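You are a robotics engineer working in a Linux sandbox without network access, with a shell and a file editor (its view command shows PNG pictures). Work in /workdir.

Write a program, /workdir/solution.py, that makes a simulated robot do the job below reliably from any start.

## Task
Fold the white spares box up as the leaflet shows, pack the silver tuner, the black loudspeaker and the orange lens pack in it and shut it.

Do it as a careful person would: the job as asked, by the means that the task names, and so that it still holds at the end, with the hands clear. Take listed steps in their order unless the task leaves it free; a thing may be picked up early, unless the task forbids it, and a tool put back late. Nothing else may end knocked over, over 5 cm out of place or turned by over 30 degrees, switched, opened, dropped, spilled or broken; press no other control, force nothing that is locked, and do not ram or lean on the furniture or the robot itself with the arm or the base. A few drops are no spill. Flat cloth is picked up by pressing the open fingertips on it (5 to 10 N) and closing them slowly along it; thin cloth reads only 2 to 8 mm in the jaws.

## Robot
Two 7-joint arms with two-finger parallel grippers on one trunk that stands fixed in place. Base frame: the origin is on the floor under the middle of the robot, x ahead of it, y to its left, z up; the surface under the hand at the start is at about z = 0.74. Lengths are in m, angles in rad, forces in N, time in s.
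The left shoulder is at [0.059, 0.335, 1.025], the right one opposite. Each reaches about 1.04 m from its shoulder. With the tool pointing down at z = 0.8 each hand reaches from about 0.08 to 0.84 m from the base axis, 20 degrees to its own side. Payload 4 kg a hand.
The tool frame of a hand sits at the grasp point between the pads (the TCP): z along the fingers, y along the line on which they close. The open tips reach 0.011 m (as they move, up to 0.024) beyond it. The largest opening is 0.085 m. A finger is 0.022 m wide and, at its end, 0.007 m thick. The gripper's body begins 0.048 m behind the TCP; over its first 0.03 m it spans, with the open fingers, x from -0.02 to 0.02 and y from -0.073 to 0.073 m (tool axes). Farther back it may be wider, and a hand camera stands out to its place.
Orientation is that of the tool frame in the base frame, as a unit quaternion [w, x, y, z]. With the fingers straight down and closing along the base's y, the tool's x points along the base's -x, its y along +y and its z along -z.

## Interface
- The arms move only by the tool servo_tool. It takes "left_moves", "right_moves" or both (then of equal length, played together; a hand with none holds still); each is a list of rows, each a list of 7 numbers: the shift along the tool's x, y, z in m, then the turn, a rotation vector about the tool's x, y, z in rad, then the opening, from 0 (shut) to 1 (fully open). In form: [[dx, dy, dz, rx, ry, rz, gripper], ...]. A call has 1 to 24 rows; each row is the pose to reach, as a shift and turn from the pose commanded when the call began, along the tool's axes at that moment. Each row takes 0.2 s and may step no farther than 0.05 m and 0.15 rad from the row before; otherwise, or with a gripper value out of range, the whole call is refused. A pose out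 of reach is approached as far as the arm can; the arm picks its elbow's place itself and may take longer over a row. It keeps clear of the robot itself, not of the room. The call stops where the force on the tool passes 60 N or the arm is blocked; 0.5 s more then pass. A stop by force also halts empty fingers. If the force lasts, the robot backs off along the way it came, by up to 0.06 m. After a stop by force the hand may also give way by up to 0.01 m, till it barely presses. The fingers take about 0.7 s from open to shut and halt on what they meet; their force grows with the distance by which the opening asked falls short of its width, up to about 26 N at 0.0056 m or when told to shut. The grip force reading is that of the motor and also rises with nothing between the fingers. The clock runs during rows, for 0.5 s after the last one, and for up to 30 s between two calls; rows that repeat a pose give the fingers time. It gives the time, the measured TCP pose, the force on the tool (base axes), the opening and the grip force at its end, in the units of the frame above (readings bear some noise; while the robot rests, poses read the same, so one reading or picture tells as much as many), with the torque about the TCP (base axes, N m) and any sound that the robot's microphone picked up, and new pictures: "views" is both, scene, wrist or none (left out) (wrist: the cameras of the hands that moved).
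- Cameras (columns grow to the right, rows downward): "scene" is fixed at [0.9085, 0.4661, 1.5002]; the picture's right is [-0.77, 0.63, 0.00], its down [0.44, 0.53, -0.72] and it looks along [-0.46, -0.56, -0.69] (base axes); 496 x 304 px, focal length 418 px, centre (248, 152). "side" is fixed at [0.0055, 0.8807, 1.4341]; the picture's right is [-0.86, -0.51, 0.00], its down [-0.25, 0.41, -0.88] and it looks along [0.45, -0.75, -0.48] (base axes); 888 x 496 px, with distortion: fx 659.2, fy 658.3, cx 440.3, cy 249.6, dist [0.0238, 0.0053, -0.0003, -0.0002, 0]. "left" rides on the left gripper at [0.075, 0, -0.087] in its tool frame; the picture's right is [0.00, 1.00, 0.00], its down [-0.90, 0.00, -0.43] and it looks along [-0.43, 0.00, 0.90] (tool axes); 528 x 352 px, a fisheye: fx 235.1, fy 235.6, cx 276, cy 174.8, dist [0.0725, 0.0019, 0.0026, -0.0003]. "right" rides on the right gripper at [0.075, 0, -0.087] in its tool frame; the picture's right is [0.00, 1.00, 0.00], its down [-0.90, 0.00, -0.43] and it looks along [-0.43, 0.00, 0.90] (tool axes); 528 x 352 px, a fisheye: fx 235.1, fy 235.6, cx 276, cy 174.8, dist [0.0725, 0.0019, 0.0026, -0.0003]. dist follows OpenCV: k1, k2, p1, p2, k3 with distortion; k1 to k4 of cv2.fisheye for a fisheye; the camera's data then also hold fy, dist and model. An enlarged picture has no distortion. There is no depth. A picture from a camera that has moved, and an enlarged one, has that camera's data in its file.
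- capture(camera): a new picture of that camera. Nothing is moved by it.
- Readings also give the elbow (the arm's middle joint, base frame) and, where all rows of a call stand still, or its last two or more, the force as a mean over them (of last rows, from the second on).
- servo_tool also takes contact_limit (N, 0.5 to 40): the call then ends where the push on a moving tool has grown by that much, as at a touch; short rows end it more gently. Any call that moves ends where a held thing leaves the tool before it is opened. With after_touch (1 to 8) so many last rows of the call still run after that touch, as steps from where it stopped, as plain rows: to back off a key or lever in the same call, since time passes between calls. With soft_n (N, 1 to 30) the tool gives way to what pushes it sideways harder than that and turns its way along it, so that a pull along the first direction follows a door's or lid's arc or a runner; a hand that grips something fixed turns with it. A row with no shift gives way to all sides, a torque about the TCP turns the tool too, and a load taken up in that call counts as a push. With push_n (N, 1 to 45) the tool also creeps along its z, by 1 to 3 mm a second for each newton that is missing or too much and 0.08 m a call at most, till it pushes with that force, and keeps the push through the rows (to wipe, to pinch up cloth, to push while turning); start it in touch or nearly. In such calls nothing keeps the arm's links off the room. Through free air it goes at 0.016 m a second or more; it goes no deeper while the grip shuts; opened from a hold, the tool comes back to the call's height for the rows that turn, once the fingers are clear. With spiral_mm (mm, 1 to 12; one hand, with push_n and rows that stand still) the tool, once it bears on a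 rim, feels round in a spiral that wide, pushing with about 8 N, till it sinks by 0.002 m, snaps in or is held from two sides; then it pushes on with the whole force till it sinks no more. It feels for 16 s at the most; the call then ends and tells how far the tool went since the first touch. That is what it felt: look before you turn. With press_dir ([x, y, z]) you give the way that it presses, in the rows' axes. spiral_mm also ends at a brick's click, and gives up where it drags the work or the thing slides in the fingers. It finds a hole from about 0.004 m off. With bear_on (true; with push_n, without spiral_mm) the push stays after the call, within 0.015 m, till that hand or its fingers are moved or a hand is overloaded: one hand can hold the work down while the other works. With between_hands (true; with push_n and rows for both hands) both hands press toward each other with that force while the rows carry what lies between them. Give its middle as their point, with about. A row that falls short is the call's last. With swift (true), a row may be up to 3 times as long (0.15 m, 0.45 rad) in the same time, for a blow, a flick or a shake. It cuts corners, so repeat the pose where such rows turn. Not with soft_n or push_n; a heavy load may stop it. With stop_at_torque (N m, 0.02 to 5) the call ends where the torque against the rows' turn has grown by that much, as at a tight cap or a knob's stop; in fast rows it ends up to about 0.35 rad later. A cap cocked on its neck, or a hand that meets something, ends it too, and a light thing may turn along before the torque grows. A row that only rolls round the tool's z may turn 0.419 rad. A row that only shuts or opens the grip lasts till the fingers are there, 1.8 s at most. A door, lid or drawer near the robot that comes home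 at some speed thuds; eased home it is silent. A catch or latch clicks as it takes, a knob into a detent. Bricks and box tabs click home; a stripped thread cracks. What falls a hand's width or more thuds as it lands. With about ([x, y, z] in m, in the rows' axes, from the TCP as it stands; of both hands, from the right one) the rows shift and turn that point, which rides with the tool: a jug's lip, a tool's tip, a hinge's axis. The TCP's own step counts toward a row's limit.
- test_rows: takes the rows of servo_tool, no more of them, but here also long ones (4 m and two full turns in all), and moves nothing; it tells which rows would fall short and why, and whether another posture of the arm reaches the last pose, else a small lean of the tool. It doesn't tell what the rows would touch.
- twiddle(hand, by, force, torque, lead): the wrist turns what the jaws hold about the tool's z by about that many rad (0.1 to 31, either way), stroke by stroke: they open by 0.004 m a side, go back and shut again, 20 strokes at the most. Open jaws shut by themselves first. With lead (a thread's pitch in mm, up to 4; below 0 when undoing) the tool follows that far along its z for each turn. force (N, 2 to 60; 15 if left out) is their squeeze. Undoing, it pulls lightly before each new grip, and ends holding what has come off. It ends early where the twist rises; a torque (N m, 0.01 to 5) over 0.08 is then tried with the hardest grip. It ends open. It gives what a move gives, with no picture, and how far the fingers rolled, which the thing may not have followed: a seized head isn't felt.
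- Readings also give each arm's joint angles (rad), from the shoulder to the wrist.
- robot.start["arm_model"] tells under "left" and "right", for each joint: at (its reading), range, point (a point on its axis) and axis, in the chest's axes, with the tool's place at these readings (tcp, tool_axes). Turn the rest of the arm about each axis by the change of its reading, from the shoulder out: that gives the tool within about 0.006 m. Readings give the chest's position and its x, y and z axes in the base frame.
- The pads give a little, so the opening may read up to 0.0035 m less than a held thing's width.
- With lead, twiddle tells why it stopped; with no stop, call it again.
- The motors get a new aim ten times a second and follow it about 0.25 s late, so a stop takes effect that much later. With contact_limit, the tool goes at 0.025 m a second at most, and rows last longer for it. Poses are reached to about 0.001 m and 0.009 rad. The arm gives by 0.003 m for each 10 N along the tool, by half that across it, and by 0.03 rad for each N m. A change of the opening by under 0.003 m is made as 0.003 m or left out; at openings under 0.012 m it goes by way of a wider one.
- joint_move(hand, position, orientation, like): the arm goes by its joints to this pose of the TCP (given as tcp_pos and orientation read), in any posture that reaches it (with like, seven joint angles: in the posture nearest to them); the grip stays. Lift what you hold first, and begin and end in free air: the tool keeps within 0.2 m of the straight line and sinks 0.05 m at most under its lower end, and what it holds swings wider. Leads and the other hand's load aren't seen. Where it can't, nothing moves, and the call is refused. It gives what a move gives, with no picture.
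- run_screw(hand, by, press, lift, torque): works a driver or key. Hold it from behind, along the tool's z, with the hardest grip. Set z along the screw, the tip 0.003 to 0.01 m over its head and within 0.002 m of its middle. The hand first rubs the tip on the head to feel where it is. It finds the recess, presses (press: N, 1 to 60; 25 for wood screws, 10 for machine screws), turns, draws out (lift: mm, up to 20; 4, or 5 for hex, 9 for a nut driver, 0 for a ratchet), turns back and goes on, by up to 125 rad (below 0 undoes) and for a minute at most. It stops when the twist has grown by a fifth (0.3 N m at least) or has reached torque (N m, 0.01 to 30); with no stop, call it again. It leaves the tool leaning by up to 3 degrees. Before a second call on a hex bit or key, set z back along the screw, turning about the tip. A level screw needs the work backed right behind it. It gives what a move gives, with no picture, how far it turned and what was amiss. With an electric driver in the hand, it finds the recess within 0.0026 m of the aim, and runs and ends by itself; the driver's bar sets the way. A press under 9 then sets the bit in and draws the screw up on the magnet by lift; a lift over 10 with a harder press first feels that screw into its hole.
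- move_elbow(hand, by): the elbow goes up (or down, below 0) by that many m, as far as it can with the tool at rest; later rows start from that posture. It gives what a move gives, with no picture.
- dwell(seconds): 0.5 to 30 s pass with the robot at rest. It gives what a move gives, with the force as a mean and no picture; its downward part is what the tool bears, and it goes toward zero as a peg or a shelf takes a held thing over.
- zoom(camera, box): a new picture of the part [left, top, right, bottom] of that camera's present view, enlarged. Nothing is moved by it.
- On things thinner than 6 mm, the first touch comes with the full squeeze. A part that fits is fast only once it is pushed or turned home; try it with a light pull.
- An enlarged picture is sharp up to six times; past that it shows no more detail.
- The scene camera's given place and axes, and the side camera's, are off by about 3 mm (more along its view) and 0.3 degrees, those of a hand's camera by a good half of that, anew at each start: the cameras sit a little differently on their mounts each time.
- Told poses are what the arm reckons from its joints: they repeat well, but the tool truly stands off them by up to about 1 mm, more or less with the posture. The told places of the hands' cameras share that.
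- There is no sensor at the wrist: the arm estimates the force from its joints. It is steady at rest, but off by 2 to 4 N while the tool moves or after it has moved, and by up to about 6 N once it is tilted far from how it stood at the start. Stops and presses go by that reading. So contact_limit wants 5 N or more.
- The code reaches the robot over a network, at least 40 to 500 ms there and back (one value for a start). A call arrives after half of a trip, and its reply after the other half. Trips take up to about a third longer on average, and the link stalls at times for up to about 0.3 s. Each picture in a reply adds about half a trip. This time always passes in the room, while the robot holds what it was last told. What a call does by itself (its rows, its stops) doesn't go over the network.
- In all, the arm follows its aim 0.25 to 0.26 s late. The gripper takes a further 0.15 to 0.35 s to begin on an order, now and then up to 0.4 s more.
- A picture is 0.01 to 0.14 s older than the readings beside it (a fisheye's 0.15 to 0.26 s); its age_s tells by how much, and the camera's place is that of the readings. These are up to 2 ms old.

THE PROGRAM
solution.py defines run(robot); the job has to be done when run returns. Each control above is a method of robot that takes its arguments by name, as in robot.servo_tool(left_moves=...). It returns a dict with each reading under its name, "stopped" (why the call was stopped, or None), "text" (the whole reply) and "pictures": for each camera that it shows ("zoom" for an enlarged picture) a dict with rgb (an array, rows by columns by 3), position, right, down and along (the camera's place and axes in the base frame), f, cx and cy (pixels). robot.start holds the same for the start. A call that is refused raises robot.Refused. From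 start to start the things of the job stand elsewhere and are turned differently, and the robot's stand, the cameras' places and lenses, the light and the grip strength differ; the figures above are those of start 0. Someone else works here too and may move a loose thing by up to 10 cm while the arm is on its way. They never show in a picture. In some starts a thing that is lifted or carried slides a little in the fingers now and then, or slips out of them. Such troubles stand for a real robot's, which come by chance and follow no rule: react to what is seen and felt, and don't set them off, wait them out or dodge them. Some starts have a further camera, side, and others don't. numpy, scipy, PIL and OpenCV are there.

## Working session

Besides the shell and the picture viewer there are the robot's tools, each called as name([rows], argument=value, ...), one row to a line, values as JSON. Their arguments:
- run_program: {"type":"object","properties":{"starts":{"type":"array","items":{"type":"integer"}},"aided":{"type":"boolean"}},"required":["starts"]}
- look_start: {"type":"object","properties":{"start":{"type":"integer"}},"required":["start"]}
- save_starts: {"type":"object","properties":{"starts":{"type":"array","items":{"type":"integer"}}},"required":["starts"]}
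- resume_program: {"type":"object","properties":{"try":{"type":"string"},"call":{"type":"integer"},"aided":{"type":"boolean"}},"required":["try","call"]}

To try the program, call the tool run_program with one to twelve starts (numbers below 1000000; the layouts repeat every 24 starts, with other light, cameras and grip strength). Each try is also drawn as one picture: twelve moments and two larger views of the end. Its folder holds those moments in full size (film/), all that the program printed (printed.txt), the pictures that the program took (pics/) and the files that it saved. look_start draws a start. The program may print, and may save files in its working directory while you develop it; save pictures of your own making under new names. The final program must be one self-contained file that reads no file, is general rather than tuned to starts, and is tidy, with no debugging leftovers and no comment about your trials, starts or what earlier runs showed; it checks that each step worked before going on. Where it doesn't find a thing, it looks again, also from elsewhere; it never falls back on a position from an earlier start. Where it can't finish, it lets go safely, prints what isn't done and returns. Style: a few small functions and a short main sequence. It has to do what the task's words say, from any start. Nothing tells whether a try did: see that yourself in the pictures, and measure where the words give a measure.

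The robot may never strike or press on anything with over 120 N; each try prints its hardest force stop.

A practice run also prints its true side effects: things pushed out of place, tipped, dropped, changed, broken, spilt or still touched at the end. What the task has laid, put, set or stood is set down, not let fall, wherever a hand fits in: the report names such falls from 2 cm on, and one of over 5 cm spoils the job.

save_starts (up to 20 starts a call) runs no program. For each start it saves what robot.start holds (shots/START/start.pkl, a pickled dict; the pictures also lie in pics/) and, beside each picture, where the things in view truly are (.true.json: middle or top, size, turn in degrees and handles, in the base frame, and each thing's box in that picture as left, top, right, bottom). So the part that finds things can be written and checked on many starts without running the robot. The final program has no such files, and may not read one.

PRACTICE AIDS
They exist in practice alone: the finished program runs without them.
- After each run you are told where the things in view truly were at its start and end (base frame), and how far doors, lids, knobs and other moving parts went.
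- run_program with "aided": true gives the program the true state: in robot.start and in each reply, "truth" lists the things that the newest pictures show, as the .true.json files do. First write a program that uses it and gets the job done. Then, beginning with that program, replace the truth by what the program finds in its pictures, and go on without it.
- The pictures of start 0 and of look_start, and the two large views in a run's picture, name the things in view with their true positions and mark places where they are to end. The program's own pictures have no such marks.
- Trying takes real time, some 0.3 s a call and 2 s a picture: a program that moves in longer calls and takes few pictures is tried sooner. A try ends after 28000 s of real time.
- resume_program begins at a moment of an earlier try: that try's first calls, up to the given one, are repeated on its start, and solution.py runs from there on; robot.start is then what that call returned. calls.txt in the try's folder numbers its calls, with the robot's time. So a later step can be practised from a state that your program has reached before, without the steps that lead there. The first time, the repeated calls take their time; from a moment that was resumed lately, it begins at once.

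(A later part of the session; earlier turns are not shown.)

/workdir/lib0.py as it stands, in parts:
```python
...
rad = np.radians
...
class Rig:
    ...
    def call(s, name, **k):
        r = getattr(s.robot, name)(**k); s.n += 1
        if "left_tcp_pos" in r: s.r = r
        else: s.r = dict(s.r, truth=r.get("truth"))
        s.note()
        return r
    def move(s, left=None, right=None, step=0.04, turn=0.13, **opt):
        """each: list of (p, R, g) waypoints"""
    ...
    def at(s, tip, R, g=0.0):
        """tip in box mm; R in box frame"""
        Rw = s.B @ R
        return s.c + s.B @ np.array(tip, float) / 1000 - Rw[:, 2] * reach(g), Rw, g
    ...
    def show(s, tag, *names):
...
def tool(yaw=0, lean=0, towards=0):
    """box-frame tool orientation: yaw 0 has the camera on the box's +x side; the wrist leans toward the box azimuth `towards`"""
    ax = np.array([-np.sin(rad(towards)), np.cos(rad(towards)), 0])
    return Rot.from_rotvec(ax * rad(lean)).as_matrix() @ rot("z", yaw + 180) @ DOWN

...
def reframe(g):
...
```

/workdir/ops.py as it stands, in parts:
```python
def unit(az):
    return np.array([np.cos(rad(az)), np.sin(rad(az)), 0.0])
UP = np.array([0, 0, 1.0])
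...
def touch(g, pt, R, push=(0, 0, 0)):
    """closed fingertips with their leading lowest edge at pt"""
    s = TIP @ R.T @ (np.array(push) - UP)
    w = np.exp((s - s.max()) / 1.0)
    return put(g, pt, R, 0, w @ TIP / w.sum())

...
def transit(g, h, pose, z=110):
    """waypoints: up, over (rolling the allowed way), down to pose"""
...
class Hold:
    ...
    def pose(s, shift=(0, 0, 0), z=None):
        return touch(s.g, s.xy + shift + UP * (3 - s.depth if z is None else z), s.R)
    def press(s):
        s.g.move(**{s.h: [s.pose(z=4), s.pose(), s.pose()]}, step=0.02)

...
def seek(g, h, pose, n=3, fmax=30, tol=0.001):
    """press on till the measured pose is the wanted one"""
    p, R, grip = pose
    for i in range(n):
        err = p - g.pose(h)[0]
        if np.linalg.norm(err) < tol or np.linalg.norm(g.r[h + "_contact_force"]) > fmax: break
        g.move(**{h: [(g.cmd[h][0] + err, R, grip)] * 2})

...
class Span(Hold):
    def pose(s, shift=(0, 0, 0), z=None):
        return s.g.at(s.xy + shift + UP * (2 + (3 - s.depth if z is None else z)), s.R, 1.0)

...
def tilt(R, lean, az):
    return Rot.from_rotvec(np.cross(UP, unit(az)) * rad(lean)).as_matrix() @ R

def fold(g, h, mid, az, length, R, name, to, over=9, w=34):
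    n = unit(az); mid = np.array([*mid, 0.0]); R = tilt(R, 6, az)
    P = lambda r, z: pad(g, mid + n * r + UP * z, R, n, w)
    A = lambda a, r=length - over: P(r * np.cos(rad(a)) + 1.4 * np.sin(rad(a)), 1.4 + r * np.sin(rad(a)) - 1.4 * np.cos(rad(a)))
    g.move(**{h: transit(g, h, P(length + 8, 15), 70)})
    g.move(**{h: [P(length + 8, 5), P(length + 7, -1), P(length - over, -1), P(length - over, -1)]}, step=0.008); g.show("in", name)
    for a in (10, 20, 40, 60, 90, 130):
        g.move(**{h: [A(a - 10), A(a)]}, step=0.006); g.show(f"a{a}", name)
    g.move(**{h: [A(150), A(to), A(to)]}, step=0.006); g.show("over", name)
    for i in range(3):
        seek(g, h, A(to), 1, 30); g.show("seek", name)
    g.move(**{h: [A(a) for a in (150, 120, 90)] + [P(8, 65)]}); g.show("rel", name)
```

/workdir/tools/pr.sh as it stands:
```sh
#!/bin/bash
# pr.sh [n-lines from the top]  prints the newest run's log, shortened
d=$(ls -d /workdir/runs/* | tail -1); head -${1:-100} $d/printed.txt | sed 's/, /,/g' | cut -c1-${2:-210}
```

resume_program(try="039_start0", call=98, aided=true)

```text
start 0: the program ran to its end; ended at 248 s after 38 calls; force stops 0; side effects: none; picture: runs/041_start0/film.png
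truly, at the start (base frame, m): white spares box middle [0.559, -0.215, 0.741], turned -179.0 degrees; silver tuner middle [0.513, 0.183, 0.748], turned 106.0 degrees; white spares box inside top [0.559, -0.217, 0.743], turned -179.0 degrees; black loudspeaker middle [0.691, 0.078, 0.749], turned -34.0 degrees; orange lens pack middle [0.531, 0.071, 0.75], turned 28.0 degrees; white spares box right back ear middle [0.45, -0.323, 0.741], turned to 0.0 degrees (shut 90.0, open 0.0); white spares box right side middle [0.448, -0.217, 0.741], turned to 0.0 degrees (shut 90.0, open 0.0); white spares box back wall middle [0.561, -0.321, 0.741], turned to -0.0 degrees (shut 90.0, open 0.0); white spares box right lid wing middle [0.462, -0.428, 0.741], turned to 0.0 degrees (shut 90.0, open 0.0); black panel frame middle [0.516, 0.365, 0.744], turned -90.0 degrees; white spares box lid middle [0.563, -0.422, 0.741], turned to 0.0 degrees (shut 90.0, open 0.0); white spares box right front ear middle [0.446, -0.11, 0.741], turned to -0.0 degrees (shut 90.0, open 0.0); white spares box front wall middle [0.557, -0.109, 0.741], turned to -0.0 degrees (shut 90.0, open 0.0); white spares box left back ear middle [0.672, -0.319, 0.741], turned to 0.0 degrees (shut 90.0, open 0.0); white spares box left side middle [0.67, -0.213, 0.741], turned to 0.0 degrees (shut 90.0, open 0.0); small diffuser middle [0.696, 0.355, 0.761], turned -90.0 degrees
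truly, at the end (base frame, m): white spares box middle [0.534, -0.111, 0.742], turned -178.0 degrees; silver tuner middle [0.513, 0.183, 0.748], turned 106.0 degrees; white spares box inside top [0.534, -0.113, 0.743], turned -178.0 degrees; black loudspeaker middle [0.691, 0.078, 0.749], turned -34.0 degrees; orange lens pack middle [0.531, 0.071, 0.75], turned 28.0 degrees; white spares box lid flap middle [0.544, -0.395, 0.762], turned to 89.9 degrees (shut 90.0, open 0.0); white spares box back wall middle [0.538, -0.218, 0.742], turned to -0.0 degrees (shut 90.0, open 0.0); white spares box right back ear middle [0.478, -0.193, 0.766], turned to 87.1 degrees (shut 90.0, open 0.0); white spares box left back ear middle [0.596, -0.188, 0.766], turned to 88.5 degrees (shut 90.0, open 0.0); white spares box lid middle [0.542, -0.318, 0.741], turned to 0.0 degrees (shut 90.0, open 0.0); white spares box left lid wing middle [0.643, -0.318, 0.742], turned to 0.1 degrees (shut 90.0, open 0.0); white spares box right side middle [0.448, -0.114, 0.766], turned to 90.0 degrees (shut 90.0, open 0.0); white spares box right lid wing middle [0.441, -0.325, 0.742], turned to 0.1 degrees (shut 90.0, open 0.0); white spares box left side middle [0.621, -0.108, 0.766], turned to 90.0 degrees (shut 90.0, open 0.0); white spares box wall top middle [0.532, -0.033, 0.791], turned to 87.3 degrees (shut 90.0, open 0.0); white spares box inner wall middle [0.532, -0.037, 0.767], turned to 91.8 degrees (shut 90.0, open 0.0)
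truly, parts that move: white spares box right back ear turns from 90 (shut) to 0 (open) degrees: 0 at the start, 0 to 87.2 on the way, 87.1 at the end; white spares box right side turns from 90 (shut) to 0 (open) degrees: 0 at the start, 0 to 90 on the way, 90 at the end; white spares box back wall turns from 90 (shut) to 0 (open) degrees: -0 at the start, -0 to 0.1 on the way, -0 at the end; white spares box right lid wing turns from 90 (shut) to 0 (open) degrees: 0 at the start, 0 to 4.9 on the way, 0.1 at the end; white spares box lid turns from 90 (shut) to 0 (open) degrees: 0 at the start, -0.1 to 0.9 on the way, 0 at the end; white spares box right front ear turns from 90 (shut) to 0 (open) degrees: -0 at the start, -0 to -0 on the way, -0 at the end; white spares box front wall turns from 90 (shut) to 0 (open) degrees: -0 at the start, -0 to 89.5 on the way, 89.4 at the end; white spares box left back ear turns from 90 (shut) to 0 (open) degrees: 0 at the start, 0 to 88.6 on the way, 88.5 at the end
[-96.7, 206.5, 14.1] F[-1, 0, 0] box[-1, 1, 1] y-178 t0 LLW=0 
[20] 223s a40: L[0.1, 111.6, 4.9] F[3, -2, 28] R[-92.1, 205.9, 24.5] F[0, -2, 1] box[-1, 1, 1] y-178 t0 LLW=0 
[21] 224s a60: L[0.1, 111.6, 4.9] F[3, -2, 28] R[-83.5, 206.0, 32.5] F[-1, 0, 0] box[-1, 1, 1] y-178 t0 LLW=0 
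[22] 225s a90: L[0.1, 111.6, 4.9] F[3, -2, 28] R[-67.7, 206.0, 38.1] F[-2, 0, 0] box[-1, 1, 1] y-178 t0 LLW=0 
[23] 227s a130: L[0.1, 111.6, 4.9] F[3, -2, 28] R[-46.3, 205.8, 31.5] F[-1, -2, 1] box[-1, 1, 1] y-178 t0 LLW=0 
[24] 228s over: L[0.1, 111.6, 4.9] F[3, -2, 28] R[-33.7, 206.5, 11.5] F[-1, 1, 2] box[-1, 1, 1] y-178 t0 LLW=0 
[25] 229s seek: L[0.0, 111.6, 4.9] F[3, -2, 28] R[-33.3, 204.7, 12.3] F[-2, 2, 2] box[-1, 1, 1] y-178 t0 LLW=0 
[25] 229s seek: L[0.0, 111.6, 4.9] F[3, -2, 28] R[-33.3, 204.7, 12.3] F[-2, 2, 2] box[-1, 1, 1] y-178 t0 LLW=0 
[25] 229s seek: L[0.0, 111.6, 4.9] F[3, -2, 28] R[-33.3, 204.7, 12.3] F[-2, 2, 2] box[-1, 1, 1] y-178 t0 LLW=0 
[26] 230s rel: L[0.0, 111.6, 4.9] F[3, -2, 28] R[-74.3, 205.7, 68.5] F[-2, 0, 0] box[-1, 1, 1] y-178 t0 LLW=0 
[28] 237s in: L[-0.6, 110.9, 4.9] F[3, -2, 28] R[-1.0, 305.6, 1.6] F[-3, 9, 1] box[0, 0, 1] y-178 t0 LF=-0 
[29] 238s a10: L[-0.6, 110.9, 4.9] F[3, -2, 28] R[-0.8, 305.4, 7.3] F[-2, 8, -2] box[0, 0, 1] y-178 t0 LF=8 
[30] 239s a20: L[-0.4, 110.9, 4.9] F[3, -2, 28] R[-0.9, 304.6, 12.6] F[-4, 10, -2] box[0, 0, 1] y-178 t0 LF=12 
[31] 240s a40: L[-0.4, 110.6, 4.8] F[3, -2, 28] R[-0.8, 299.1, 23.1] F[-2, 7, 0] box[0, 0, 1] y-178 t0 LF=32 
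[32] 240s a60: L[-0.4, 110.6, 4.8] F[3, -2, 28] R[-0.8, 290.6, 32.6] F[-2, 9, 3] box[0, 0, 1] y-178 t0 LF=50 
[33] 242s a90: L[-0.4, 110.6, 4.8] F[2, -2, 27] R[-1.2, 274.4, 41.5] F[1, 8, 12] box[0, 0, 1] y-178 t0 LF=76 
[34] 243s a130: L[-0.4, 110.5, 4.8] F[3, -2, 28] R[-0.8, 248.0, 30.6] F[-2, -1, 4] box[0, 0, 1] y-178 t0 LF=129 
[35] 245s over: L[-0.5, 110.5, 4.8] F[3, -2, 28] R[-1.1, 235.7, 8.1] F[-2, -1, 4] box[0, 0, 1] y-178 t0 LF=167 
[36] 246s seek: L[-0.5, 110.5, 4.8] F[3, -2, 28] R[0.5, 235.8, 7.3] F[-2, -1, 4] box[0, 0, 1] y-178 t0 LF=170 
[36] 246s seek: L[-0.5, 110.5, 4.8] F[3, -2, 28] R[0.5, 235.8, 7.3] F[-2, -1, 4] box[0, 0, 1] y-178 t0 LF=170 
[36] 246s seek: L[-0.5, 110.5, 4.8] F[3, -2, 28] R[0.5, 235.8, 7.3] F[-2, -1, 4] box[0, 0, 1] y-178 t0 LF=170 
[37] 247s rel: L[-0.5, 110.6, 4.8] F[3, -2, 28] R[-1.0, 275.6, 67.7] F[0, -1, 2] box[0, 0, 1] y-178 t0 LF=90 
[38] 248s end: L[0.0, 111.4, 70.4] F[0, 1, -1] R[-0.9, 275.5, 66.8] F[-1, -1, 2] box[1, -1, 2] y-178 t0
```

```bash
cd /workdir; tools/pr.sh 22
```

```text
[2] 190s hold: L[-0.8,110.9,5.1] F[7,-7,30] R[146.2,208.1,21.9] F[-2,0,2] box[0,0,1] y-178 t0 RBE=87 LBE=88 RS=90 LS=90 IW=92 WT=87 
[6] 204s in: L[-1.7,111.9,4.9] F[5,-4,28] R[103.3,205.7,3.0] F[8,1,8] box[-1,1,1] y-178 t0 RLW=-0 
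[7] 205s a10: L[-3.2,112.2,4.9] F[3,-3,28] R[101.4,206.5,6.9] F[6,1,0] box[-2,1,1] y-178 t0 RLW=5 
[8] 206s a20: L[-3.4,112.2,4.9] F[3,-3,28] R[96.3,205.6,14.8] F[-1,-2,0] box[-2,1,1] y-178 t0 RLW=0 
[9] 206s a40: L[-3.4,112.2,4.9] F[3,-3,28] R[90.4,205.8,24.8] F[-1,-1,1] box[-2,1,1] y-178 t0 RLW=0 
[10] 207s a60: L[-3.4,112.2,4.9] F[3,-3,28] R[82.1,205.8,32.4] F[-2,-1,0] box[-2,1,1] y-178 t0 RLW=0 
[11] 209s a90: L[-3.4,112.2,4.9] F[3,-3,28] R[65.7,205.4,37.5] F[0,0,0] box[-2,1,1] y-178 t0 RLW=0 
[12] 210s a130: L[-3.5,112.2,4.9] F[3,-3,28] R[44.1,205.4,30.9] F[0,1,1] box[-2,1,1] y-178 t0 RLW=0 
[13] 212s over: L[-3.5,112.2,4.9] F[3,-3,28] R[31.8,206.3,12.1] F[0,2,2] box[-2,1,1] y-178 t0 RLW=0 
[14] 213s seek: L[-3.5,112.2,4.9] F[3,-3,28] R[32.9,205.3,11.5] F[0,1,1] box[-2,1,1] y-178 t0 RLW=0 
[14] 213s seek: L[-3.5,112.2,4.9] F[3,-3,28] R[32.9,205.3,11.5] F[0,1,1] box[-2,1,1] y-178 t0 RLW=0 
[14] 213s seek: L[-3.5,112.2,4.9] F[3,-3,28] R[32.9,205.3,11.5] F[0,1,1] box[-2,1,1] y-178 t0 RLW=0 
[15] 215s rel: L[-3.5,112.2,4.9] F[3,-3,28] R[72.6,206.1,68.7] F[-3,0,0] box[-2,1,1] y-178 t0 RLW=0 
[17] 220s in: L[-0.1,111.4,4.9] F[3,-3,28] R[-103.4,206.9,4.0] F[-9,0,0] box[0,0,1] y-178 t0 LLW=1 
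[18] 220s a10: L[0.0,111.5,4.9] F[3,-2,28] R[-102.6,207.1,9.5] F[-7,1,-1] box[0,0,1] y-178 t0 LLW=9 
[19] 221s a20: L[0.1,111.6,4.9] F[3,-2,28] R[-96.7,206.5,14.1] F[-1,0,0] box[-1,1,1] y-178 t0 LLW=0 
[20] 223s a40: L[0.1,111.6,4.9] F[3,-2,28] R[-92.1,205.9,24.5] F[0,-2,1] box[-1,1,1] y-178 t0 LLW=0 
[21] 224s a60: L[0.1,111.6,4.9] F[3,-2,28] R[-83.5,206.0,32.5] F[-1,0,0] box[-1,1,1] y-178 t0 LLW=0 
[22] 225s a90: L[0.1,111.6,4.9] F[3,-2,28] R[-67.7,206.0,38.1] F[-2,0,0] box[-1,1,1] y-178 t0 LLW=0 
[23] 227s a130: L[0.1,111.6,4.9] F[3,-2,28] R[-46.3,205.8,31.5] F[-1,-2,1] box[-1,1,1] y-178 t0 LLW=0 
[24] 228s over: L[0.1,111.6,4.9] F[3,-2,28] R[-33.7,206.5,11.5] F[-1,1,2] box[-1,1,1] y-178 t0 LLW=0 
[25] 229s seek: L[0.0,111.6,4.9] F[3,-2,28] R[-33.3,204.7,12.3] F[-2,2,2] box[-1,1,1] y-178 t0 LLW=0 
```

```bash
cd /workdir; sed 's/, /,/g' runs/033_start0/printed.txt | grep -E "low:|in:|up:|p2:|hold" | cut -c1-200;  sed 's/, /,/g' runs/025_start0/printed.txt | grep -E "low:|in:|up:|p2:" | cut -c1-200
```

```text
[3] 7s low: L[154.2,5.8,-0.0] F[-1,0,-1] R[-21.4,7.2,9.1] F[6,1,35] box[0,0,1] y-179 t0 RS=0 
[4] 8s in: L[147.1,5.2,-0.2] F[11,-4,5] R[-21.3,7.2,9.0] F[-6,1,32] box[0,0,1] y-179 t0 RS=0 
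[5] 10s up: L[141.7,6.4,23.2] F[11,0,0] R[-21.5,7.1,9.1] F[-7,1,32] box[0,0,1] y-179 t0 RS=25 
[7] 15s p2: L[138.5,5.7,17.4] F[10,-1,-1] R[-26.3,6.4,8.9] F[0,2,30] box[-5,-1,1] y-178 t0 RS=24 
[17] 33s hold: L[11.9,-14.4,9.0] F[4,-6,23] R[-157.0,-5.6,21.4] F[-2,-1,0] box[-1,3,1] y-178 t0 
[18] 35s low: L[12.9,-16.5,9.0] F[4,-5,23] R[-153.6,-5.3,-0.2] F[-1,1,3] box[0,0,1] y-178 t0 LS=0 
[19] 37s in: L[11.7,-14.3,9.1] F[11,-9,26] R[-147.2,-3.1,2.0] F[-16,-1,-1] box[-1,2,1] y-179 t0 LS=2 
[20] 39s up: L[11.7,-14.2,9.1] F[11,-8,26] R[-138.0,-3.0,29.0] F[-13,0,4] box[-1,2,1] y-179 t0 LS=36 
[22] 43s p2: L[12.6,-16.4,9.3] F[2,-3,22] R[-134.5,-4.9,23.5] F[-8,-1,0] box[0,1,1] y-179 t0 LS=42 
[46] 96s hold: L[0.7,-170.0,100.7] F[-1,1,-1] R[-0.5,23.8,4.5] F[10,1,35] box[-1,-1,1] y-179 t0 
[3] 7s low: L[153.7,5.4,-0.0] F[1,1,1] R[-21.9,6.7,9.0] F[7,3,33] box[0,0,1] y-179 t0 RS=0 
[4] 9s in: L[147.2,5.6,-0.2] F[14,-4,8] R[-21.9,6.7,9.1] F[-6,0,30] box[0,0,1] y-179 t0 RS=-0 
[5] 11s up: L[142.0,5.5,22.1] F[15,-1,1] R[-22.1,6.7,9.1] F[-6,0,30] box[0,0,1] y-179 t0 RS=27 
[7] 14s p2: L[138.6,5.1,17.3] F[10,-1,-1] R[-25.8,6.4,9.1] F[0,2,31] box[-4,0,1] y-178 t0 RS=27 
[18] 34s low: L[12.6,-16.4,9.1] F[5,-5,22] R[-153.9,-5.6,-0.2] F[-3,1,1] box[0,0,1] y-178 t0 LS=0 
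[19] 35s in: L[11.0,-13.7,9.3] F[11,-7,25] R[-147.5,-3.9,2.0] F[-17,0,0] box[-2,2,1] y-179 t0 LS=2 
[20] 37s up: L[11.1,-13.5,9.3] F[11,-7,24] R[-137.9,-3.7,29.5] F[-14,1,1] box[-2,3,1] y-179 t0 LS=37 
[22] 42s p2: L[12.4,-16.3,9.4] F[3,-3,21] R[-134.5,-5.3,23.0] F[-10,-1,1] box[0,0,1] y-179 t0 LS=42 
```

```bash
cd /workdir; python3 - <<'E'
s=open('ops.py').read()
a=s.index('def fold(g')
s=s[:a]+'''def fold(g, h, mid, az, length, R, name, to, roll=0, D=13):
    n = unit(az); mid = np.array([*mid, 0.0])
    P = lambda r, z, R=R: touch(g, mid + n * r + UP * z, R, -n)
    A = lambda a, r, R=R: P(r * np.cos(rad(a)) + 1.4 * np.sin(rad(a)), 1.4 + r * np.sin(rad(a)) - 1.4 * np.cos(rad(a)), R)
    g.move(**{h: transit(g, h, P(length + 9, 15), 70)})
    r = length - 8
    g.move(**{h: [P(length + 9, 5), P(length + 8, -1), P(r, -1)]}, step=0.008)
    for i in range(3):
        short = (g.pose(h)[0] - g.cmd[h][0]) @ g.B @ n * 1000; f = g.r[h + "_contact_force"] @ g.B @ n
        g.show(f"in {short:.1f}", name)
        if short > D - 1 or f > 19: break
        r -= min(D - short, 8) + 0.5
        g.move(**{h: [P(r, -1)]})
    short = (g.pose(h)[0] - g.cmd[h][0]) @ g.B @ n * 1000
    mid = mid + n * (r + short - length); r = length - short
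    ws = [A(a, r, tilt(R, roll * k, az)) for a, k in ((9, 0.5), (18, 1), (30, 1), (45, 0.6))]
    g.move(**{h: ws}, step=0.012); g.show("up", name)
    r2 = length - 10
    g.move(**{h: [A(60, r), A(75, (r + r2) / 2), A(90, r2)]}, step=0.012); g.show("90", name)
    g.move(**{h: [A(a, r2) for a in np.linspace(105, to, 5)]}, step=0.012); g.show("over", name)
    for i in range(3):
        if np.linalg.norm(A(to, r2)[0] - g.pose(h)[0]) < 0.0012: break
        seek(g, h, A(to, r2), 1, 30); g.show("seek", name)
    g.move(**{h: [A(a, r2) for a in (150, 120, 90)] + [P(8, 65)]}); g.show("rel", name)
'''
open('ops.py','w').write(s)
E
cat > e.py <<'E'
def run(robot):
    g = Rig(robot); reframe(g)
    H = Span(g, "left", (0, 114), 0, 0, lean=15, depth=30)
    g.move(left=[H.pose(z=20)]); H.press(); reframe(g); g.show("hold")
    fold(g, "right", (82, 200), 0, 42, tool(0, 12, 90), "right lid wing", 170, roll=10); reframe(g)
    g.move(right=transit(g, "right", g.at([0, 290, 80], tool(-90, 15, 90)), 75))
    fold(g, "right", (-82, 200), 180, 42, tool(-180, 12, 90), "left lid wing", 170); reframe(g)
    fold(g, "right", (0, 283.6), 90, 40.4, tool(-270), "lid flap", 175, roll=10); reframe(g)
    g.move(left=[H.pose(z=10), H.pose(z=70)]); g.show("end")
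E
cat lib0.py ops.py e.py > solution.py
```

```text
(no output)
```

resume_program(try="039_start0", call=98, aided=true)

```text
start 0: the program crashed; ended at 209 s after 15 calls; force stops 1, the hardest at 60 N; side effects: sb box is still touched; picture: runs/042_start0/film.png
truly, at the start (base frame, m): white spares box middle [0.559, -0.215, 0.741], turned -179.0 degrees; silver tuner middle [0.513, 0.183, 0.748], turned 106.0 degrees; white spares box inside top [0.559, -0.217, 0.743], turned -179.0 degrees; black loudspeaker middle [0.691, 0.078, 0.749], turned -34.0 degrees; orange lens pack middle [0.531, 0.071, 0.75], turned 28.0 degrees; white spares box right back ear middle [0.45, -0.323, 0.741], turned to 0.0 degrees (shut 90.0, open 0.0); white spares box right side middle [0.448, -0.217, 0.741], turned to 0.0 degrees (shut 90.0, open 0.0); white spares box back wall middle [0.561, -0.321, 0.741], turned to -0.0 degrees (shut 90.0, open 0.0); white spares box right lid wing middle [0.462, -0.428, 0.741], turned to 0.0 degrees (shut 90.0, open 0.0); black panel frame middle [0.516, 0.365, 0.744], turned -90.0 degrees; white spares box lid middle [0.563, -0.422, 0.741], turned to 0.0 degrees (shut 90.0, open 0.0); white spares box right front ear middle [0.446, -0.11, 0.741], turned to -0.0 degrees (shut 90.0, open 0.0); white spares box front wall middle [0.557, -0.109, 0.741], turned to -0.0 degrees (shut 90.0, open 0.0); white spares box left back ear middle [0.672, -0.319, 0.741], turned to 0.0 degrees (shut 90.0, open 0.0); white spares box left side middle [0.67, -0.213, 0.741], turned to 0.0 degrees (shut 90.0, open 0.0); small diffuser middle [0.696, 0.355, 0.761], turned -90.0 degrees
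truly, at the end (base frame, m): white spares box middle [0.527, -0.123, 0.741], turned -175.0 degrees; silver tuner middle [0.513, 0.183, 0.748], turned 106.0 degrees; white spares box inside top [0.527, -0.125, 0.743], turned -175.0 degrees; black loudspeaker middle [0.691, 0.078, 0.749], turned -34.0 degrees; orange lens pack middle [0.531, 0.071, 0.75], turned 28.0 degrees; white spares box back wall middle [0.537, -0.229, 0.741], turned to 0.0 degrees (shut 90.0, open 0.0); white spares box right back ear middle [0.475, -0.208, 0.766], turned to 87.0 degrees (shut 90.0, open 0.0); white spares box left back ear middle [0.593, -0.196, 0.766], turned to 88.3 degrees (shut 90.0, open 0.0); white spares box right lid wing middle [0.465, -0.34, 0.76], turned to 90.9 degrees (shut 90.0, open 0.0); white spares box lid middle [0.546, -0.329, 0.741], turned to -0.0 degrees (shut 90.0, open 0.0); white spares box right side middle [0.44, -0.131, 0.766], turned to 90.0 degrees (shut 90.0, open 0.0); white spares box left side middle [0.613, -0.115, 0.766], turned to 90.0 degrees (shut 90.0, open 0.0); white spares box left lid wing middle [0.647, -0.323, 0.742], turned to 0.3 degrees (shut 90.0, open 0.0); white spares box lid flap middle [0.555, -0.425, 0.742], turned to 0.3 degrees (shut 90.0, open 0.0); white spares box inner wall middle [0.52, -0.049, 0.767], turned to 91.8 degrees (shut 90.0, open 0.0); white spares box wall top middle [0.519, -0.045, 0.791], turned to 87.4 degrees (shut 90.0, open 0.0)
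truly, parts that move: white spares box right back ear turns from 90 (shut) to 0 (open) degrees: 0 at the start, 0 to 87.2 on the way, 87 at the end; white spares box right side turns from 90 (shut) to 0 (open) degrees: 0 at the start, 0 to 90 on the way, 90 at the end; white spares box back wall turns from 90 (shut) to 0 (open) degrees: -0 at the start, -0 to 0.1 on the way, 0 at the end; white spares box right lid wing turns from 90 (shut) to 0 (open) degrees: 0 at the start, 0 to 166.5 on the way, 90.9 at the end; white spares box lid turns from 90 (shut) to 0 (open) degrees: 0 at the start, -0.1 to 0 on the way, -0 at the end; white spares box right front ear turns from 90 (shut) to 0 (open) degrees: -0 at the start, -0 to -0 on the way, -0 at the end; white spares box front wall turns from 90 (shut) to 0 (open) degrees: -0 at the start, -0 to -0 on the way, -0 at the end; white spares box left back ear turns from 90 (shut) to 0 (open) degrees: 0 at the start, 0 to 88.6 on the way, 88.3 at the end
[2] 190s hold: L[-0.9, 114.0, 5.0] F[6, -8, 36] R[147.1, 206.9, 22.0] F[-2, 0, 2] box[0, 0, 1] y-178 t0 RBE=87 LBE=88 RS=90 LS=90 IW=92 WT=87 
[4] 195s in 4.4: L[-2.6, 114.8, 4.9] F[4, -5, 35] R[131.8, 195.9, 0.6] F[8, 2, 3] box[-1, 1, 1] y-178 t0 RLW=0 
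[5] 196s in 7.9: L[-6.4, 114.4, 5.0] F[-1, -3, 34] R[127.0, 196.8, 0.5] F[14, 5, 6] box[-3, 1, 1] y-177 t0 RLW=0 
[6] 196s in 9.6: L[-9.2, 113.3, 5.0] F[-4, -3, 32] R[123.2, 197.4, 0.3] F[17, 5, 8] box[-5, 0, 1] y-176 t0 RLW=0 
[8] 198s up: L[-13.3, 112.0, 5.0] F[-7, -4, 31] R[110.1, 197.2, 21.6] F[17, 6, 6] box[-8, -1, 1] y-175 t0 RLW=32 
[9] 200s 90: L[-13.2, 111.5, 4.9] F[-7, -10, 33] R[79.0, 196.2, 41.2] F[4, 4, 14] box[-8, -1, 1] y-175 t0 RLW=83 
[10] 201s over: L[-13.1, 112.2, 4.5] F[-8, -4, 32] R[45.6, 194.3, 11.5] F[-2, 1, 4] box[-8, -1, 1] y-175 t0 RLW=164 
[11] 202s seek: L[-13.1, 112.3, 4.5] F[-8, -3, 32] R[45.2, 194.0, 9.7] F[-3, 0, 5] box[-8, -1, 1] y-175 t0 RLW=166 
[12] 203s seek: L[-13.1, 112.3, 4.5] F[-8, -3, 32] R[47.0, 193.7, 9.3] F[-3, -1, 4] box[-8, -1, 1] y-175 t0 RLW=166 
[13] 204s rel: L[6.0, 126.7, 11.3] F[13, -2, 41] R[85.2, 200.1, 49.7] F[-14, 2, -41] box[4, 10, 1] y-175 t0 RLW=91 
   > stops so far: 1, the hardest at 60 N
   > stopped in row 3 (left hand): the force on the tool passed its limit at 60 N (the readings are from after the stop)
Traceback (most recent call last):
  File "solution.py", line 339, in run
    fold(g, "right", (-82, 200), 180, 42, tool(-180, 12, 90), "left lid wing", 170); reframe(g)
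    ~~~~^^^^^^^^^^^^^^^^^^^^^^^^^^^^^^^^^^^^^^^^^^^^^^^^^^^^^^^^^^^^^^^^^^^^^^^^^^^
  File "solution.py", line 313, in fold
    g.move(**{h: transit(g, h, P(length + 9, 15), 70)})
    ~~~~~~^^^^^^^^^^^^^^^^^^^^^^^^^^^^^^^^^^^^^^^^^^^^^
  File "solution.py", line 75, in move
    if "out of reach" in r["text"] and s.strict: raise RuntimeError([l for l in r["text"].split("\n") if "out of reach" in l])
                                                 ^^^^^^^^^^^^^^^^^^^^^^^^^^^^^^^^^^^^^^^^^^^^^^^^^^^^^^^^^^^^^^^^^^^^^^^^^^^^^
RuntimeError: ['right hand out of reach, approached as far as the arm can: row 8 (row 8: the arm would meet the other arm; short by 0.004 m and 0.052 rad)']
```

```bash
cd /workdir; tools/pr.sh 14
```

```text
[2] 190s hold: L[-0.9,114.0,5.0] F[6,-8,36] R[147.1,206.9,22.0] F[-2,0,2] box[0,0,1] y-178 t0 RBE=87 LBE=88 RS=90 LS=90 IW=92 WT=87 
[4] 195s in 4.4: L[-2.6,114.8,4.9] F[4,-5,35] R[131.8,195.9,0.6] F[8,2,3] box[-1,1,1] y-178 t0 RLW=0 
[5] 196s in 7.9: L[-6.4,114.4,5.0] F[-1,-3,34] R[127.0,196.8,0.5] F[14,5,6] box[-3,1,1] y-177 t0 RLW=0 
[6] 196s in 9.6: L[-9.2,113.3,5.0] F[-4,-3,32] R[123.2,197.4,0.3] F[17,5,8] box[-5,0,1] y-176 t0 RLW=0 
[8] 198s up: L[-13.3,112.0,5.0] F[-7,-4,31] R[110.1,197.2,21.6] F[17,6,6] box[-8,-1,1] y-175 t0 RLW=32 
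[9] 200s 90: L[-13.2,111.5,4.9] F[-7,-10,33] R[79.0,196.2,41.2] F[4,4,14] box[-8,-1,1] y-175 t0 RLW=83 
[10] 201s over: L[-13.1,112.2,4.5] F[-8,-4,32] R[45.6,194.3,11.5] F[-2,1,4] box[-8,-1,1] y-175 t0 RLW=164 
[11] 202s seek: L[-13.1,112.3,4.5] F[-8,-3,32] R[45.2,194.0,9.7] F[-3,0,5] box[-8,-1,1] y-175 t0 RLW=166 
[12] 203s seek: L[-13.1,112.3,4.5] F[-8,-3,32] R[47.0,193.7,9.3] F[-3,-1,4] box[-8,-1,1] y-175 t0 RLW=166 
[13] 204s rel: L[6.0,126.7,11.3] F[13,-2,41] R[85.2,200.1,49.7] F[-14,2,-41] box[4,10,1] y-175 t0 RLW=91 
   > stops so far: 1,the hardest at 60 N
   > stopped in row 3 (left hand): the force on the tool passed its limit at 60 N (the readings are from after the stop)
Traceback (most recent call last):
```

```bash
cd /workdir
sed -n '92,97p' runs/039_start0/calls.txt
cat >> ops.py <<'E'

def raise_back(g, h, top=88, y=192):
    R = tool(0); n = unit(0); r = y - 81.5
    P = lambda x, a, lean, dz=0: touch(g, [x, 81.5 + r * np.cos(rad(a)), r * np.sin(rad(a)) + dz], tilt(R, lean, 0), -n * 3)
    g.move(**{h: transit(g, h, P(133, 0, 0, 15), 70)})
    g.move(**{h: [P(133, 0, 0, 5), P(132, 0, 0, -1), P(114, 0, 0, -1)]}, step=0.008); g.show("in")
    g.move(**{h: [P(114, 3, 8), P(114, 6, 20), P(113, 9, 35), P(110, 11, 50)]}, step=0.008); g.show("tilt")
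    g.move(**{h: [P(100, 9, 50)]}, step=0.008); g.show("under")
    Q = lambda a: g.at([106, 81.5 + r * np.cos(rad(a)) + 14 * np.sin(rad(a)), 1.4 + r * np.sin(rad(a)) - 23 * np.cos(rad(a))], tilt(R, 50, 0))
    for a in (30, 50, 70, top):
        g.move(**{h: [Q(a - 10), Q(a)]}, step=0.02); g.show(f"arc{a}")
    g.move(**{h: [Q(a) for a in (70, 50, 30)] + [(Q(30)[0] + g.B @ [0.06, 0, 0.03], *Q(30)[1:])]}, step=0.02); g.show("rel")
E
cat > e.py <<'E'
def run(robot):
    g = Rig(robot); reframe(g)
    H = Hold(g, "left", (0, 20), -90, 0, lean=20)
    g.move(left=transit(g, "left", H.pose(z=20), 70)); H.press(); reframe(g)
    raise_back(g, "right")
    g.move(right=transit(g, "right", g.at([150, 330, 150], tool(0, 10, 90)), 150))
    R = tool(0, 30, -90)
    Q = lambda r, a, dz=0: touch(g, [0, 81.5 + r * np.cos(rad(a)), r * np.sin(rad(a)) + 3 + dz], R)
    g.move(left=[H.pose(z=10), H.pose(z=70), Q(100, 80), Q(100, 55)]); g.show("free")
    g.move(left=[Q(100, a) for a in (40, 30, 20, 10, 0)] + [Q(100, 0, -20)] * 2, step=0.015); g.show("flat")
    g.call("capture", camera="side"); g.call("capture", camera="scene")
    g.move(left=[Q(100, a) for a in (0, 10, 20, 30, 40, 55)], step=0.015); g.show("free")
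    g.call("capture", camera="side")
E
cat lib0.py ops.py e.py > solution.py
```

```text
92 171.4 s servo_tool
93 173.3 s servo_tool
94 175.0 s servo_tool
95 178.9 s servo_tool
96 182.7 s servo_tool
97 185.4 s servo_tool
```

resume_program(try="039_start0", call=94, aided=true)

```text
start 0: the program crashed; ended at 193 s after 7 calls; force stops 0; side effects: sb box is still touched; picture: runs/043_start0/film.png
truly, at the start (base frame, m): white spares box middle [0.559, -0.215, 0.741], turned -179.0 degrees; silver tuner middle [0.513, 0.183, 0.748], turned 106.0 degrees; white spares box inside top [0.559, -0.217, 0.743], turned -179.0 degrees; black loudspeaker middle [0.691, 0.078, 0.749], turned -34.0 degrees; orange lens pack middle [0.531, 0.071, 0.75], turned 28.0 degrees; white spares box right back ear middle [0.45, -0.323, 0.741], turned to 0.0 degrees (shut 90.0, open 0.0); white spares box right side middle [0.448, -0.217, 0.741], turned to 0.0 degrees (shut 90.0, open 0.0); white spares box back wall middle [0.561, -0.321, 0.741], turned to -0.0 degrees (shut 90.0, open 0.0); white spares box right lid wing middle [0.462, -0.428, 0.741], turned to 0.0 degrees (shut 90.0, open 0.0); black panel frame middle [0.516, 0.365, 0.744], turned -90.0 degrees; white spares box lid middle [0.563, -0.422, 0.741], turned to 0.0 degrees (shut 90.0, open 0.0); white spares box right front ear middle [0.446, -0.11, 0.741], turned to -0.0 degrees (shut 90.0, open 0.0); white spares box front wall middle [0.557, -0.109, 0.741], turned to -0.0 degrees (shut 90.0, open 0.0); white spares box left back ear middle [0.672, -0.319, 0.741], turned to 0.0 degrees (shut 90.0, open 0.0); white spares box left side middle [0.67, -0.213, 0.741], turned to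 0.0 degrees (shut 90.0, open 0.0); small diffuser middle [0.696, 0.355, 0.761], turned -90.0 degrees
truly, at the end (base frame, m): white spares box middle [0.535, -0.111, 0.741], turned -176.0 degrees; silver tuner middle [0.513, 0.183, 0.748], turned 106.0 degrees; white spares box inside top [0.536, -0.113, 0.743], turned -176.0 degrees; black loudspeaker middle [0.691, 0.078, 0.749], turned -34.0 degrees; orange lens pack middle [0.531, 0.071, 0.75], turned 28.0 degrees; white spares box right lid wing middle [0.448, -0.327, 0.742], turned to 1.4 degrees (shut 90.0, open 0.0); white spares box left back ear middle [0.599, -0.186, 0.766], turned to 88.5 degrees (shut 90.0, open 0.0); white spares box right back ear middle [0.482, -0.194, 0.766], turned to 87.1 degrees (shut 90.0, open 0.0); white spares box left side middle [0.622, -0.105, 0.766], turned to 90.0 degrees (shut 90.0, open 0.0); white spares box right side middle [0.449, -0.117, 0.766], turned to 90.0 degrees (shut 90.0, open 0.0); white spares box inner wall middle [0.531, -0.036, 0.767], turned to 91.8 degrees (shut 90.0, open 0.0); white spares box back wall middle [0.542, -0.217, 0.741], turned to 0.1 degrees (shut 90.0, open 0.0); white spares box wall top middle [0.53, -0.033, 0.791], turned to 87.4 degrees (shut 90.0, open 0.0); white spares box front wall middle [0.53, -0.029, 0.766], turned to 89.4 degrees (shut 90.0, open 0.0); white spares box lid middle [0.549, -0.318, 0.741], turned to -0.1 degrees (shut 90.0, open 0.0); white spares box lid flap middle [0.555, -0.414, 0.742], turned to 0.0 degrees (shut 90.0, open 0.0)
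truly, parts that move: white spares box right back ear turns from 90 (shut) to 0 (open) degrees: 0 at the start, 0 to 87.2 on the way, 87.1 at the end; white spares box right side turns from 90 (shut) to 0 (open) degrees: 0 at the start, 0 to 90 on the way, 90 at the end; white spares box back wall turns from 90 (shut) to 0 (open) degrees: -0 at the start, -0 to 0.1 on the way, 0.1 at the end; white spares box right lid wing turns from 90 (shut) to 0 (open) degrees: 0 at the start, 0 to 1.4 on the way, 1.4 at the end; white spares box lid turns from 90 (shut) to 0 (open) degrees: 0 at the start, -0.1 to 0 on the way, -0.1 at the end; white spares box right front ear turns from 90 (shut) to 0 (open) degrees: -0 at the start, -0 to -0 on the way, -0 at the end; white spares box front wall turns from 90 (shut) to 0 (open) degrees: -0 at the start, -0 to 89.5 on the way, 89.4 at the end; white spares box left back ear turns from 90 (shut) to 0 (open) degrees: 0 at the start, 0 to 88.6 on the way, 88.5 at the end
[6] 191s in: L[-2.4, 27.9, 2.6] F[0, -3, 22] R[129.2, 194.3, -0.3] F[10, 0, 10] box[-2, 1, 1] y-177 t0 WT=87 IW=92 FW=89 LS=90 RS=90 LBE=88 RBE=87 
Traceback (most recent call last):
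  File "solution.py", line 349, in run
    raise_back(g, "right")
    ~~~~~~~~~~^^^^^^^^^^^^
  File "solution.py", line 339, in raise_back
    g.move(**{h: [P(114, 3, 8), P(114, 6, 20), P(113, 9, 35), P(110, 11, 50)]}, step=0.008); g.show("tilt")
    ~~~~~~^^^^^^^^^^^^^^^^^^^^^^^^^^^^^^^^^^^^^^^^^^^^^^^^^^^^^^^^^^^^^^^^^^^^^^^^^^^^^^^^^
  File "solution.py", line 75, in move
    if "out of reach" in r["text"] and s.strict: raise RuntimeError([l for l in r["text"].split("\n") if "out of reach" in l])
                                                 ^^^^^^^^^^^^^^^^^^^^^^^^^^^^^^^^^^^^^^^^^^^^^^^^^^^^^^^^^^^^^^^^^^^^^^^^^^^^^
RuntimeError: ['right hand out of reach, approached as far as the arm can: row 5 (row 5: joint 4 at its end (1 is at the shoulder); short by 0.001 m and 0.052 rad)']
```

```bash
cd /workdir
python3 - <<'E'
s=open('ops.py').read()
a=s.index('def raise_back')
s=s[:a]+'''def raise_back(g, h, top=88):
    R = tool(-270); n = unit(90)
    P = lambda r, a, lean, dz=0: touch(g, [0, 81.5 + r * np.cos(rad(a)), r * np.sin(rad(a)) + dz], tilt(R, lean, 90), -n * 3)
    g.move(**{h: transit(g, h, P(252, 0, 0, 15), 70)})
    g.move(**{h: [P(252, 0, 0, 5), P(251, 0, 0, -1), P(235, 0, 0, -1)]}, step=0.008); g.show("in")
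    g.move(**{h: [P(235, 1.5, 8), P(235, 3, 20), P(233, 4.5, 35), P(228, 5.5, 50)]}, step=0.008); g.show("tilt")
    g.move(**{h: [P(215, 6, 50)]}, step=0.008); g.show("under")
    for a, r, lean in ((15, 212, 50), (30, 208, 50), (50, 200, 45), (70, 190, 35), (top, 190, 25)):
        g.move(**{h: [P(r, a - 8, lean), P(r, a, lean)]}, step=0.02); g.show(f"arc{a}")
    g.move(**{h: [P(190, 70, 35), P(200, 50, 45), P(215, 30, 50), P(280, 25, 45)]}, step=0.03); g.show("rel")
'''
open('ops.py','w').write(s)
s=open('e.py').read()
s=s.replace("g.at([150, 330, 150], tool(0, 10, 90))","g.at([0, 380, 150], tool(-270, 10, 90))")
open('e.py','w').write(s)
E
cat lib0.py ops.py e.py > solution.py
```

```text
(no output)
```

resume_program(try="039_start0", call=94, aided=true)

```text
start 0: the program ran to its end; ended at 208 s after 19 calls; force stops 0; side effects: none; picture: runs/044_start0/film.png
truly, at the start (base frame, m): white spares box middle [0.559, -0.215, 0.741], turned -179.0 degrees; silver tuner middle [0.513, 0.183, 0.748], turned 106.0 degrees; white spares box inside top [0.559, -0.217, 0.743], turned -179.0 degrees; black loudspeaker middle [0.691, 0.078, 0.749], turned -34.0 degrees; orange lens pack middle [0.531, 0.071, 0.75], turned 28.0 degrees; white spares box right back ear middle [0.45, -0.323, 0.741], turned to 0.0 degrees (shut 90.0, open 0.0); white spares box right side middle [0.448, -0.217, 0.741], turned to 0.0 degrees (shut 90.0, open 0.0); white spares box back wall middle [0.561, -0.321, 0.741], turned to -0.0 degrees (shut 90.0, open 0.0); white spares box right lid wing middle [0.462, -0.428, 0.741], turned to 0.0 degrees (shut 90.0, open 0.0); black panel frame middle [0.516, 0.365, 0.744], turned -90.0 degrees; white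 spares box lid middle [0.563, -0.422, 0.741], turned to 0.0 degrees (shut 90.0, open 0.0); white spares box right front ear middle [0.446, -0.11, 0.741], turned to -0.0 degrees (shut 90.0, open 0.0); white spares box front wall middle [0.557, -0.109, 0.741], turned to -0.0 degrees (shut 90.0, open 0.0); white spares box left back ear middle [0.672, -0.319, 0.741], turned to 0.0 degrees (shut 90.0, open 0.0); white spares box left side middle [0.67, -0.213, 0.741], turned to 0.0 degrees (shut 90.0, open 0.0); small diffuser middle [0.696, 0.355, 0.761], turned -90.0 degrees
truly, at the end (base frame, m): white spares box middle [0.535, -0.106, 0.742], turned -178.0 degrees; silver tuner middle [0.513, 0.183, 0.748], turned 106.0 degrees; white spares box inside top [0.535, -0.108, 0.743], turned -178.0 degrees; black loudspeaker middle [0.691, 0.078, 0.749], turned -34.0 degrees; orange lens pack middle [0.531, 0.071, 0.75], turned 28.0 degrees; white spares box back wall middle [0.538, -0.212, 0.742], turned to -0.0 degrees (shut 90.0, open 0.0); white spares box right back ear middle [0.478, -0.187, 0.766], turned to 87.0 degrees (shut 90.0, open 0.0); white spares box left back ear middle [0.596, -0.183, 0.766], turned to 88.4 degrees (shut 90.0, open 0.0); white spares box lid middle [0.541, -0.313, 0.741], turned to 0.0 degrees (shut 90.0, open 0.0); white spares box right lid wing middle [0.44, -0.319, 0.742], turned to 0.1 degrees (shut 90.0, open 0.0); white spares box left lid wing middle [0.641, -0.313, 0.742], turned to 0.1 degrees (shut 90.0, open 0.0); white spares box right side middle [0.448, -0.108, 0.766], turned to 90.0 degrees (shut 90.0, open 0.0); white spares box left side middle [0.621, -0.103, 0.766], turned to 90.0 degrees (shut 90.0, open 0.0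); white spares box lid flap middle [0.543, -0.407, 0.751], turned to 28.3 degrees (shut 90.0, open 0.0); white spares box wall top middle [0.533, -0.027, 0.791], turned to 87.4 degrees (shut 90.0, open 0.0); white spares box inner wall middle [0.533, -0.031, 0.767], turned to 91.8 degrees (shut 90.0, open 0.0)
truly, parts that move: white spares box right back ear turns from 90 (shut) to 0 (open) degrees: 0 at the start, 0 to 87.2 on the way, 87 at the end; white spares box right side turns from 90 (shut) to 0 (open) degrees: 0 at the start, 0 to 90 on the way, 90 at the end; white spares box back wall turns from 90 (shut) to 0 (open) degrees: -0 at the start, -0 to 1.7 on the way, -0 at the end; white spares box right lid wing turns from 90 (shut) to 0 (open) degrees: 0 at the start, 0 to 0.1 on the way, 0.1 at the end; white spares box lid turns from 90 (shut) to 0 (open) degrees: 0 at the start, -0.1 to 6.6 on the way, 0 at the end; white spares box right front ear turns from 90 (shut) to 0 (open) degrees: -0 at the start, -0 to -0 on the way, -0 at the end; white spares box front wall turns from 90 (shut) to 0 (open) degrees: -0 at the start, -0 to 89.5 on the way, 89.4 at the end; white spares box left back ear turns from 90 (shut) to 0 (open) degrees: 0 at the start, 0 to 88.6 on the way, 88.4 at the end
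[4] 182s in: L[0.7, 27.0, 2.7] F[4, -5, 23] R[-0.6, 335.5, -0.3] F[0, 9, 2] box[0, 1, 1] y-178 t0 WT=87 IW=92 FW=89 LS=90 RS=90 LBE=88 RBE=87 
[5] 184s tilt: L[0.3, 26.3, 2.5] F[4, -7, 24] R[-1.4, 329.2, 14.5] F[-1, 15, 2] box[-1, 0, 1] y-178 t0 L=5 BW=2 
[6] 185s under: L[-2.4, 22.3, 2.8] F[2, -12, 24] R[-1.5, 321.1, 15.1] F[-2, 22, 2] box[-3, -8, 1] y-178 t0 L=7 
[7] 187s arc15: L[-3.0, 21.0, 2.6] F[2, -12, 24] R[-1.2, 294.0, 47.0] F[-3, 4, 1] box[-3, -9, 1] y-178 t0 LF=65 BW=0 
[8] 189s arc30: L[-3.3, 23.9, 2.7] F[1, -9, 23] R[-1.0, 269.4, 95.3] F[1, 1, -2] box[-4, -7, 1] y-178 t0 L=-0 LF=28 
[9] 190s arc50: L[-3.4, 24.2, 2.7] F[0, -9, 22] R[-0.1, 218.0, 144.6] F[-2, 1, -1] box[-4, -6, 1] y-178 t0 
[10] 192s arc70: L[-3.4, 24.4, 2.7] F[0, -8, 22] R[-0.4, 156.4, 171.9] F[-1, 1, -3] box[-4, -6, 1] y-178 t0 
[11] 193s arc88: L[-3.6, 24.5, 2.6] F[0, -8, 22] R[-0.4, 98.9, 184.1] F[-1, 1, 0] box[-4, -6, 1] y-178 t0 
[12] 196s rel: L[-3.5, 24.8, 2.6] F[0, -7, 22] R[-0.8, 343.3, 110.7] F[-1, 0, 0] box[-4, -6, 1] y-178 t0 
[14] 201s free: L[0.8, 145.1, 87.7] F[-1, 0, -3] R[-1.1, 380.6, 150.5] F[-2, -2, 0] box[-2, -5, 1] y-178 t0 
[15] 204s flat: L[-1.5, 190.2, 3.1] F[3, -5, 17] R[-0.8, 380.4, 150.7] F[-2, -1, 0] box[-4, -3, 1] y-178 t0 
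[18] 208s free: L[1.2, 145.2, 88.9] F[-1, 0, -2] R[-1.1, 380.6, 150.3] F[-2, -1, 0] box[-3, -4, 2] y-178 t0
```

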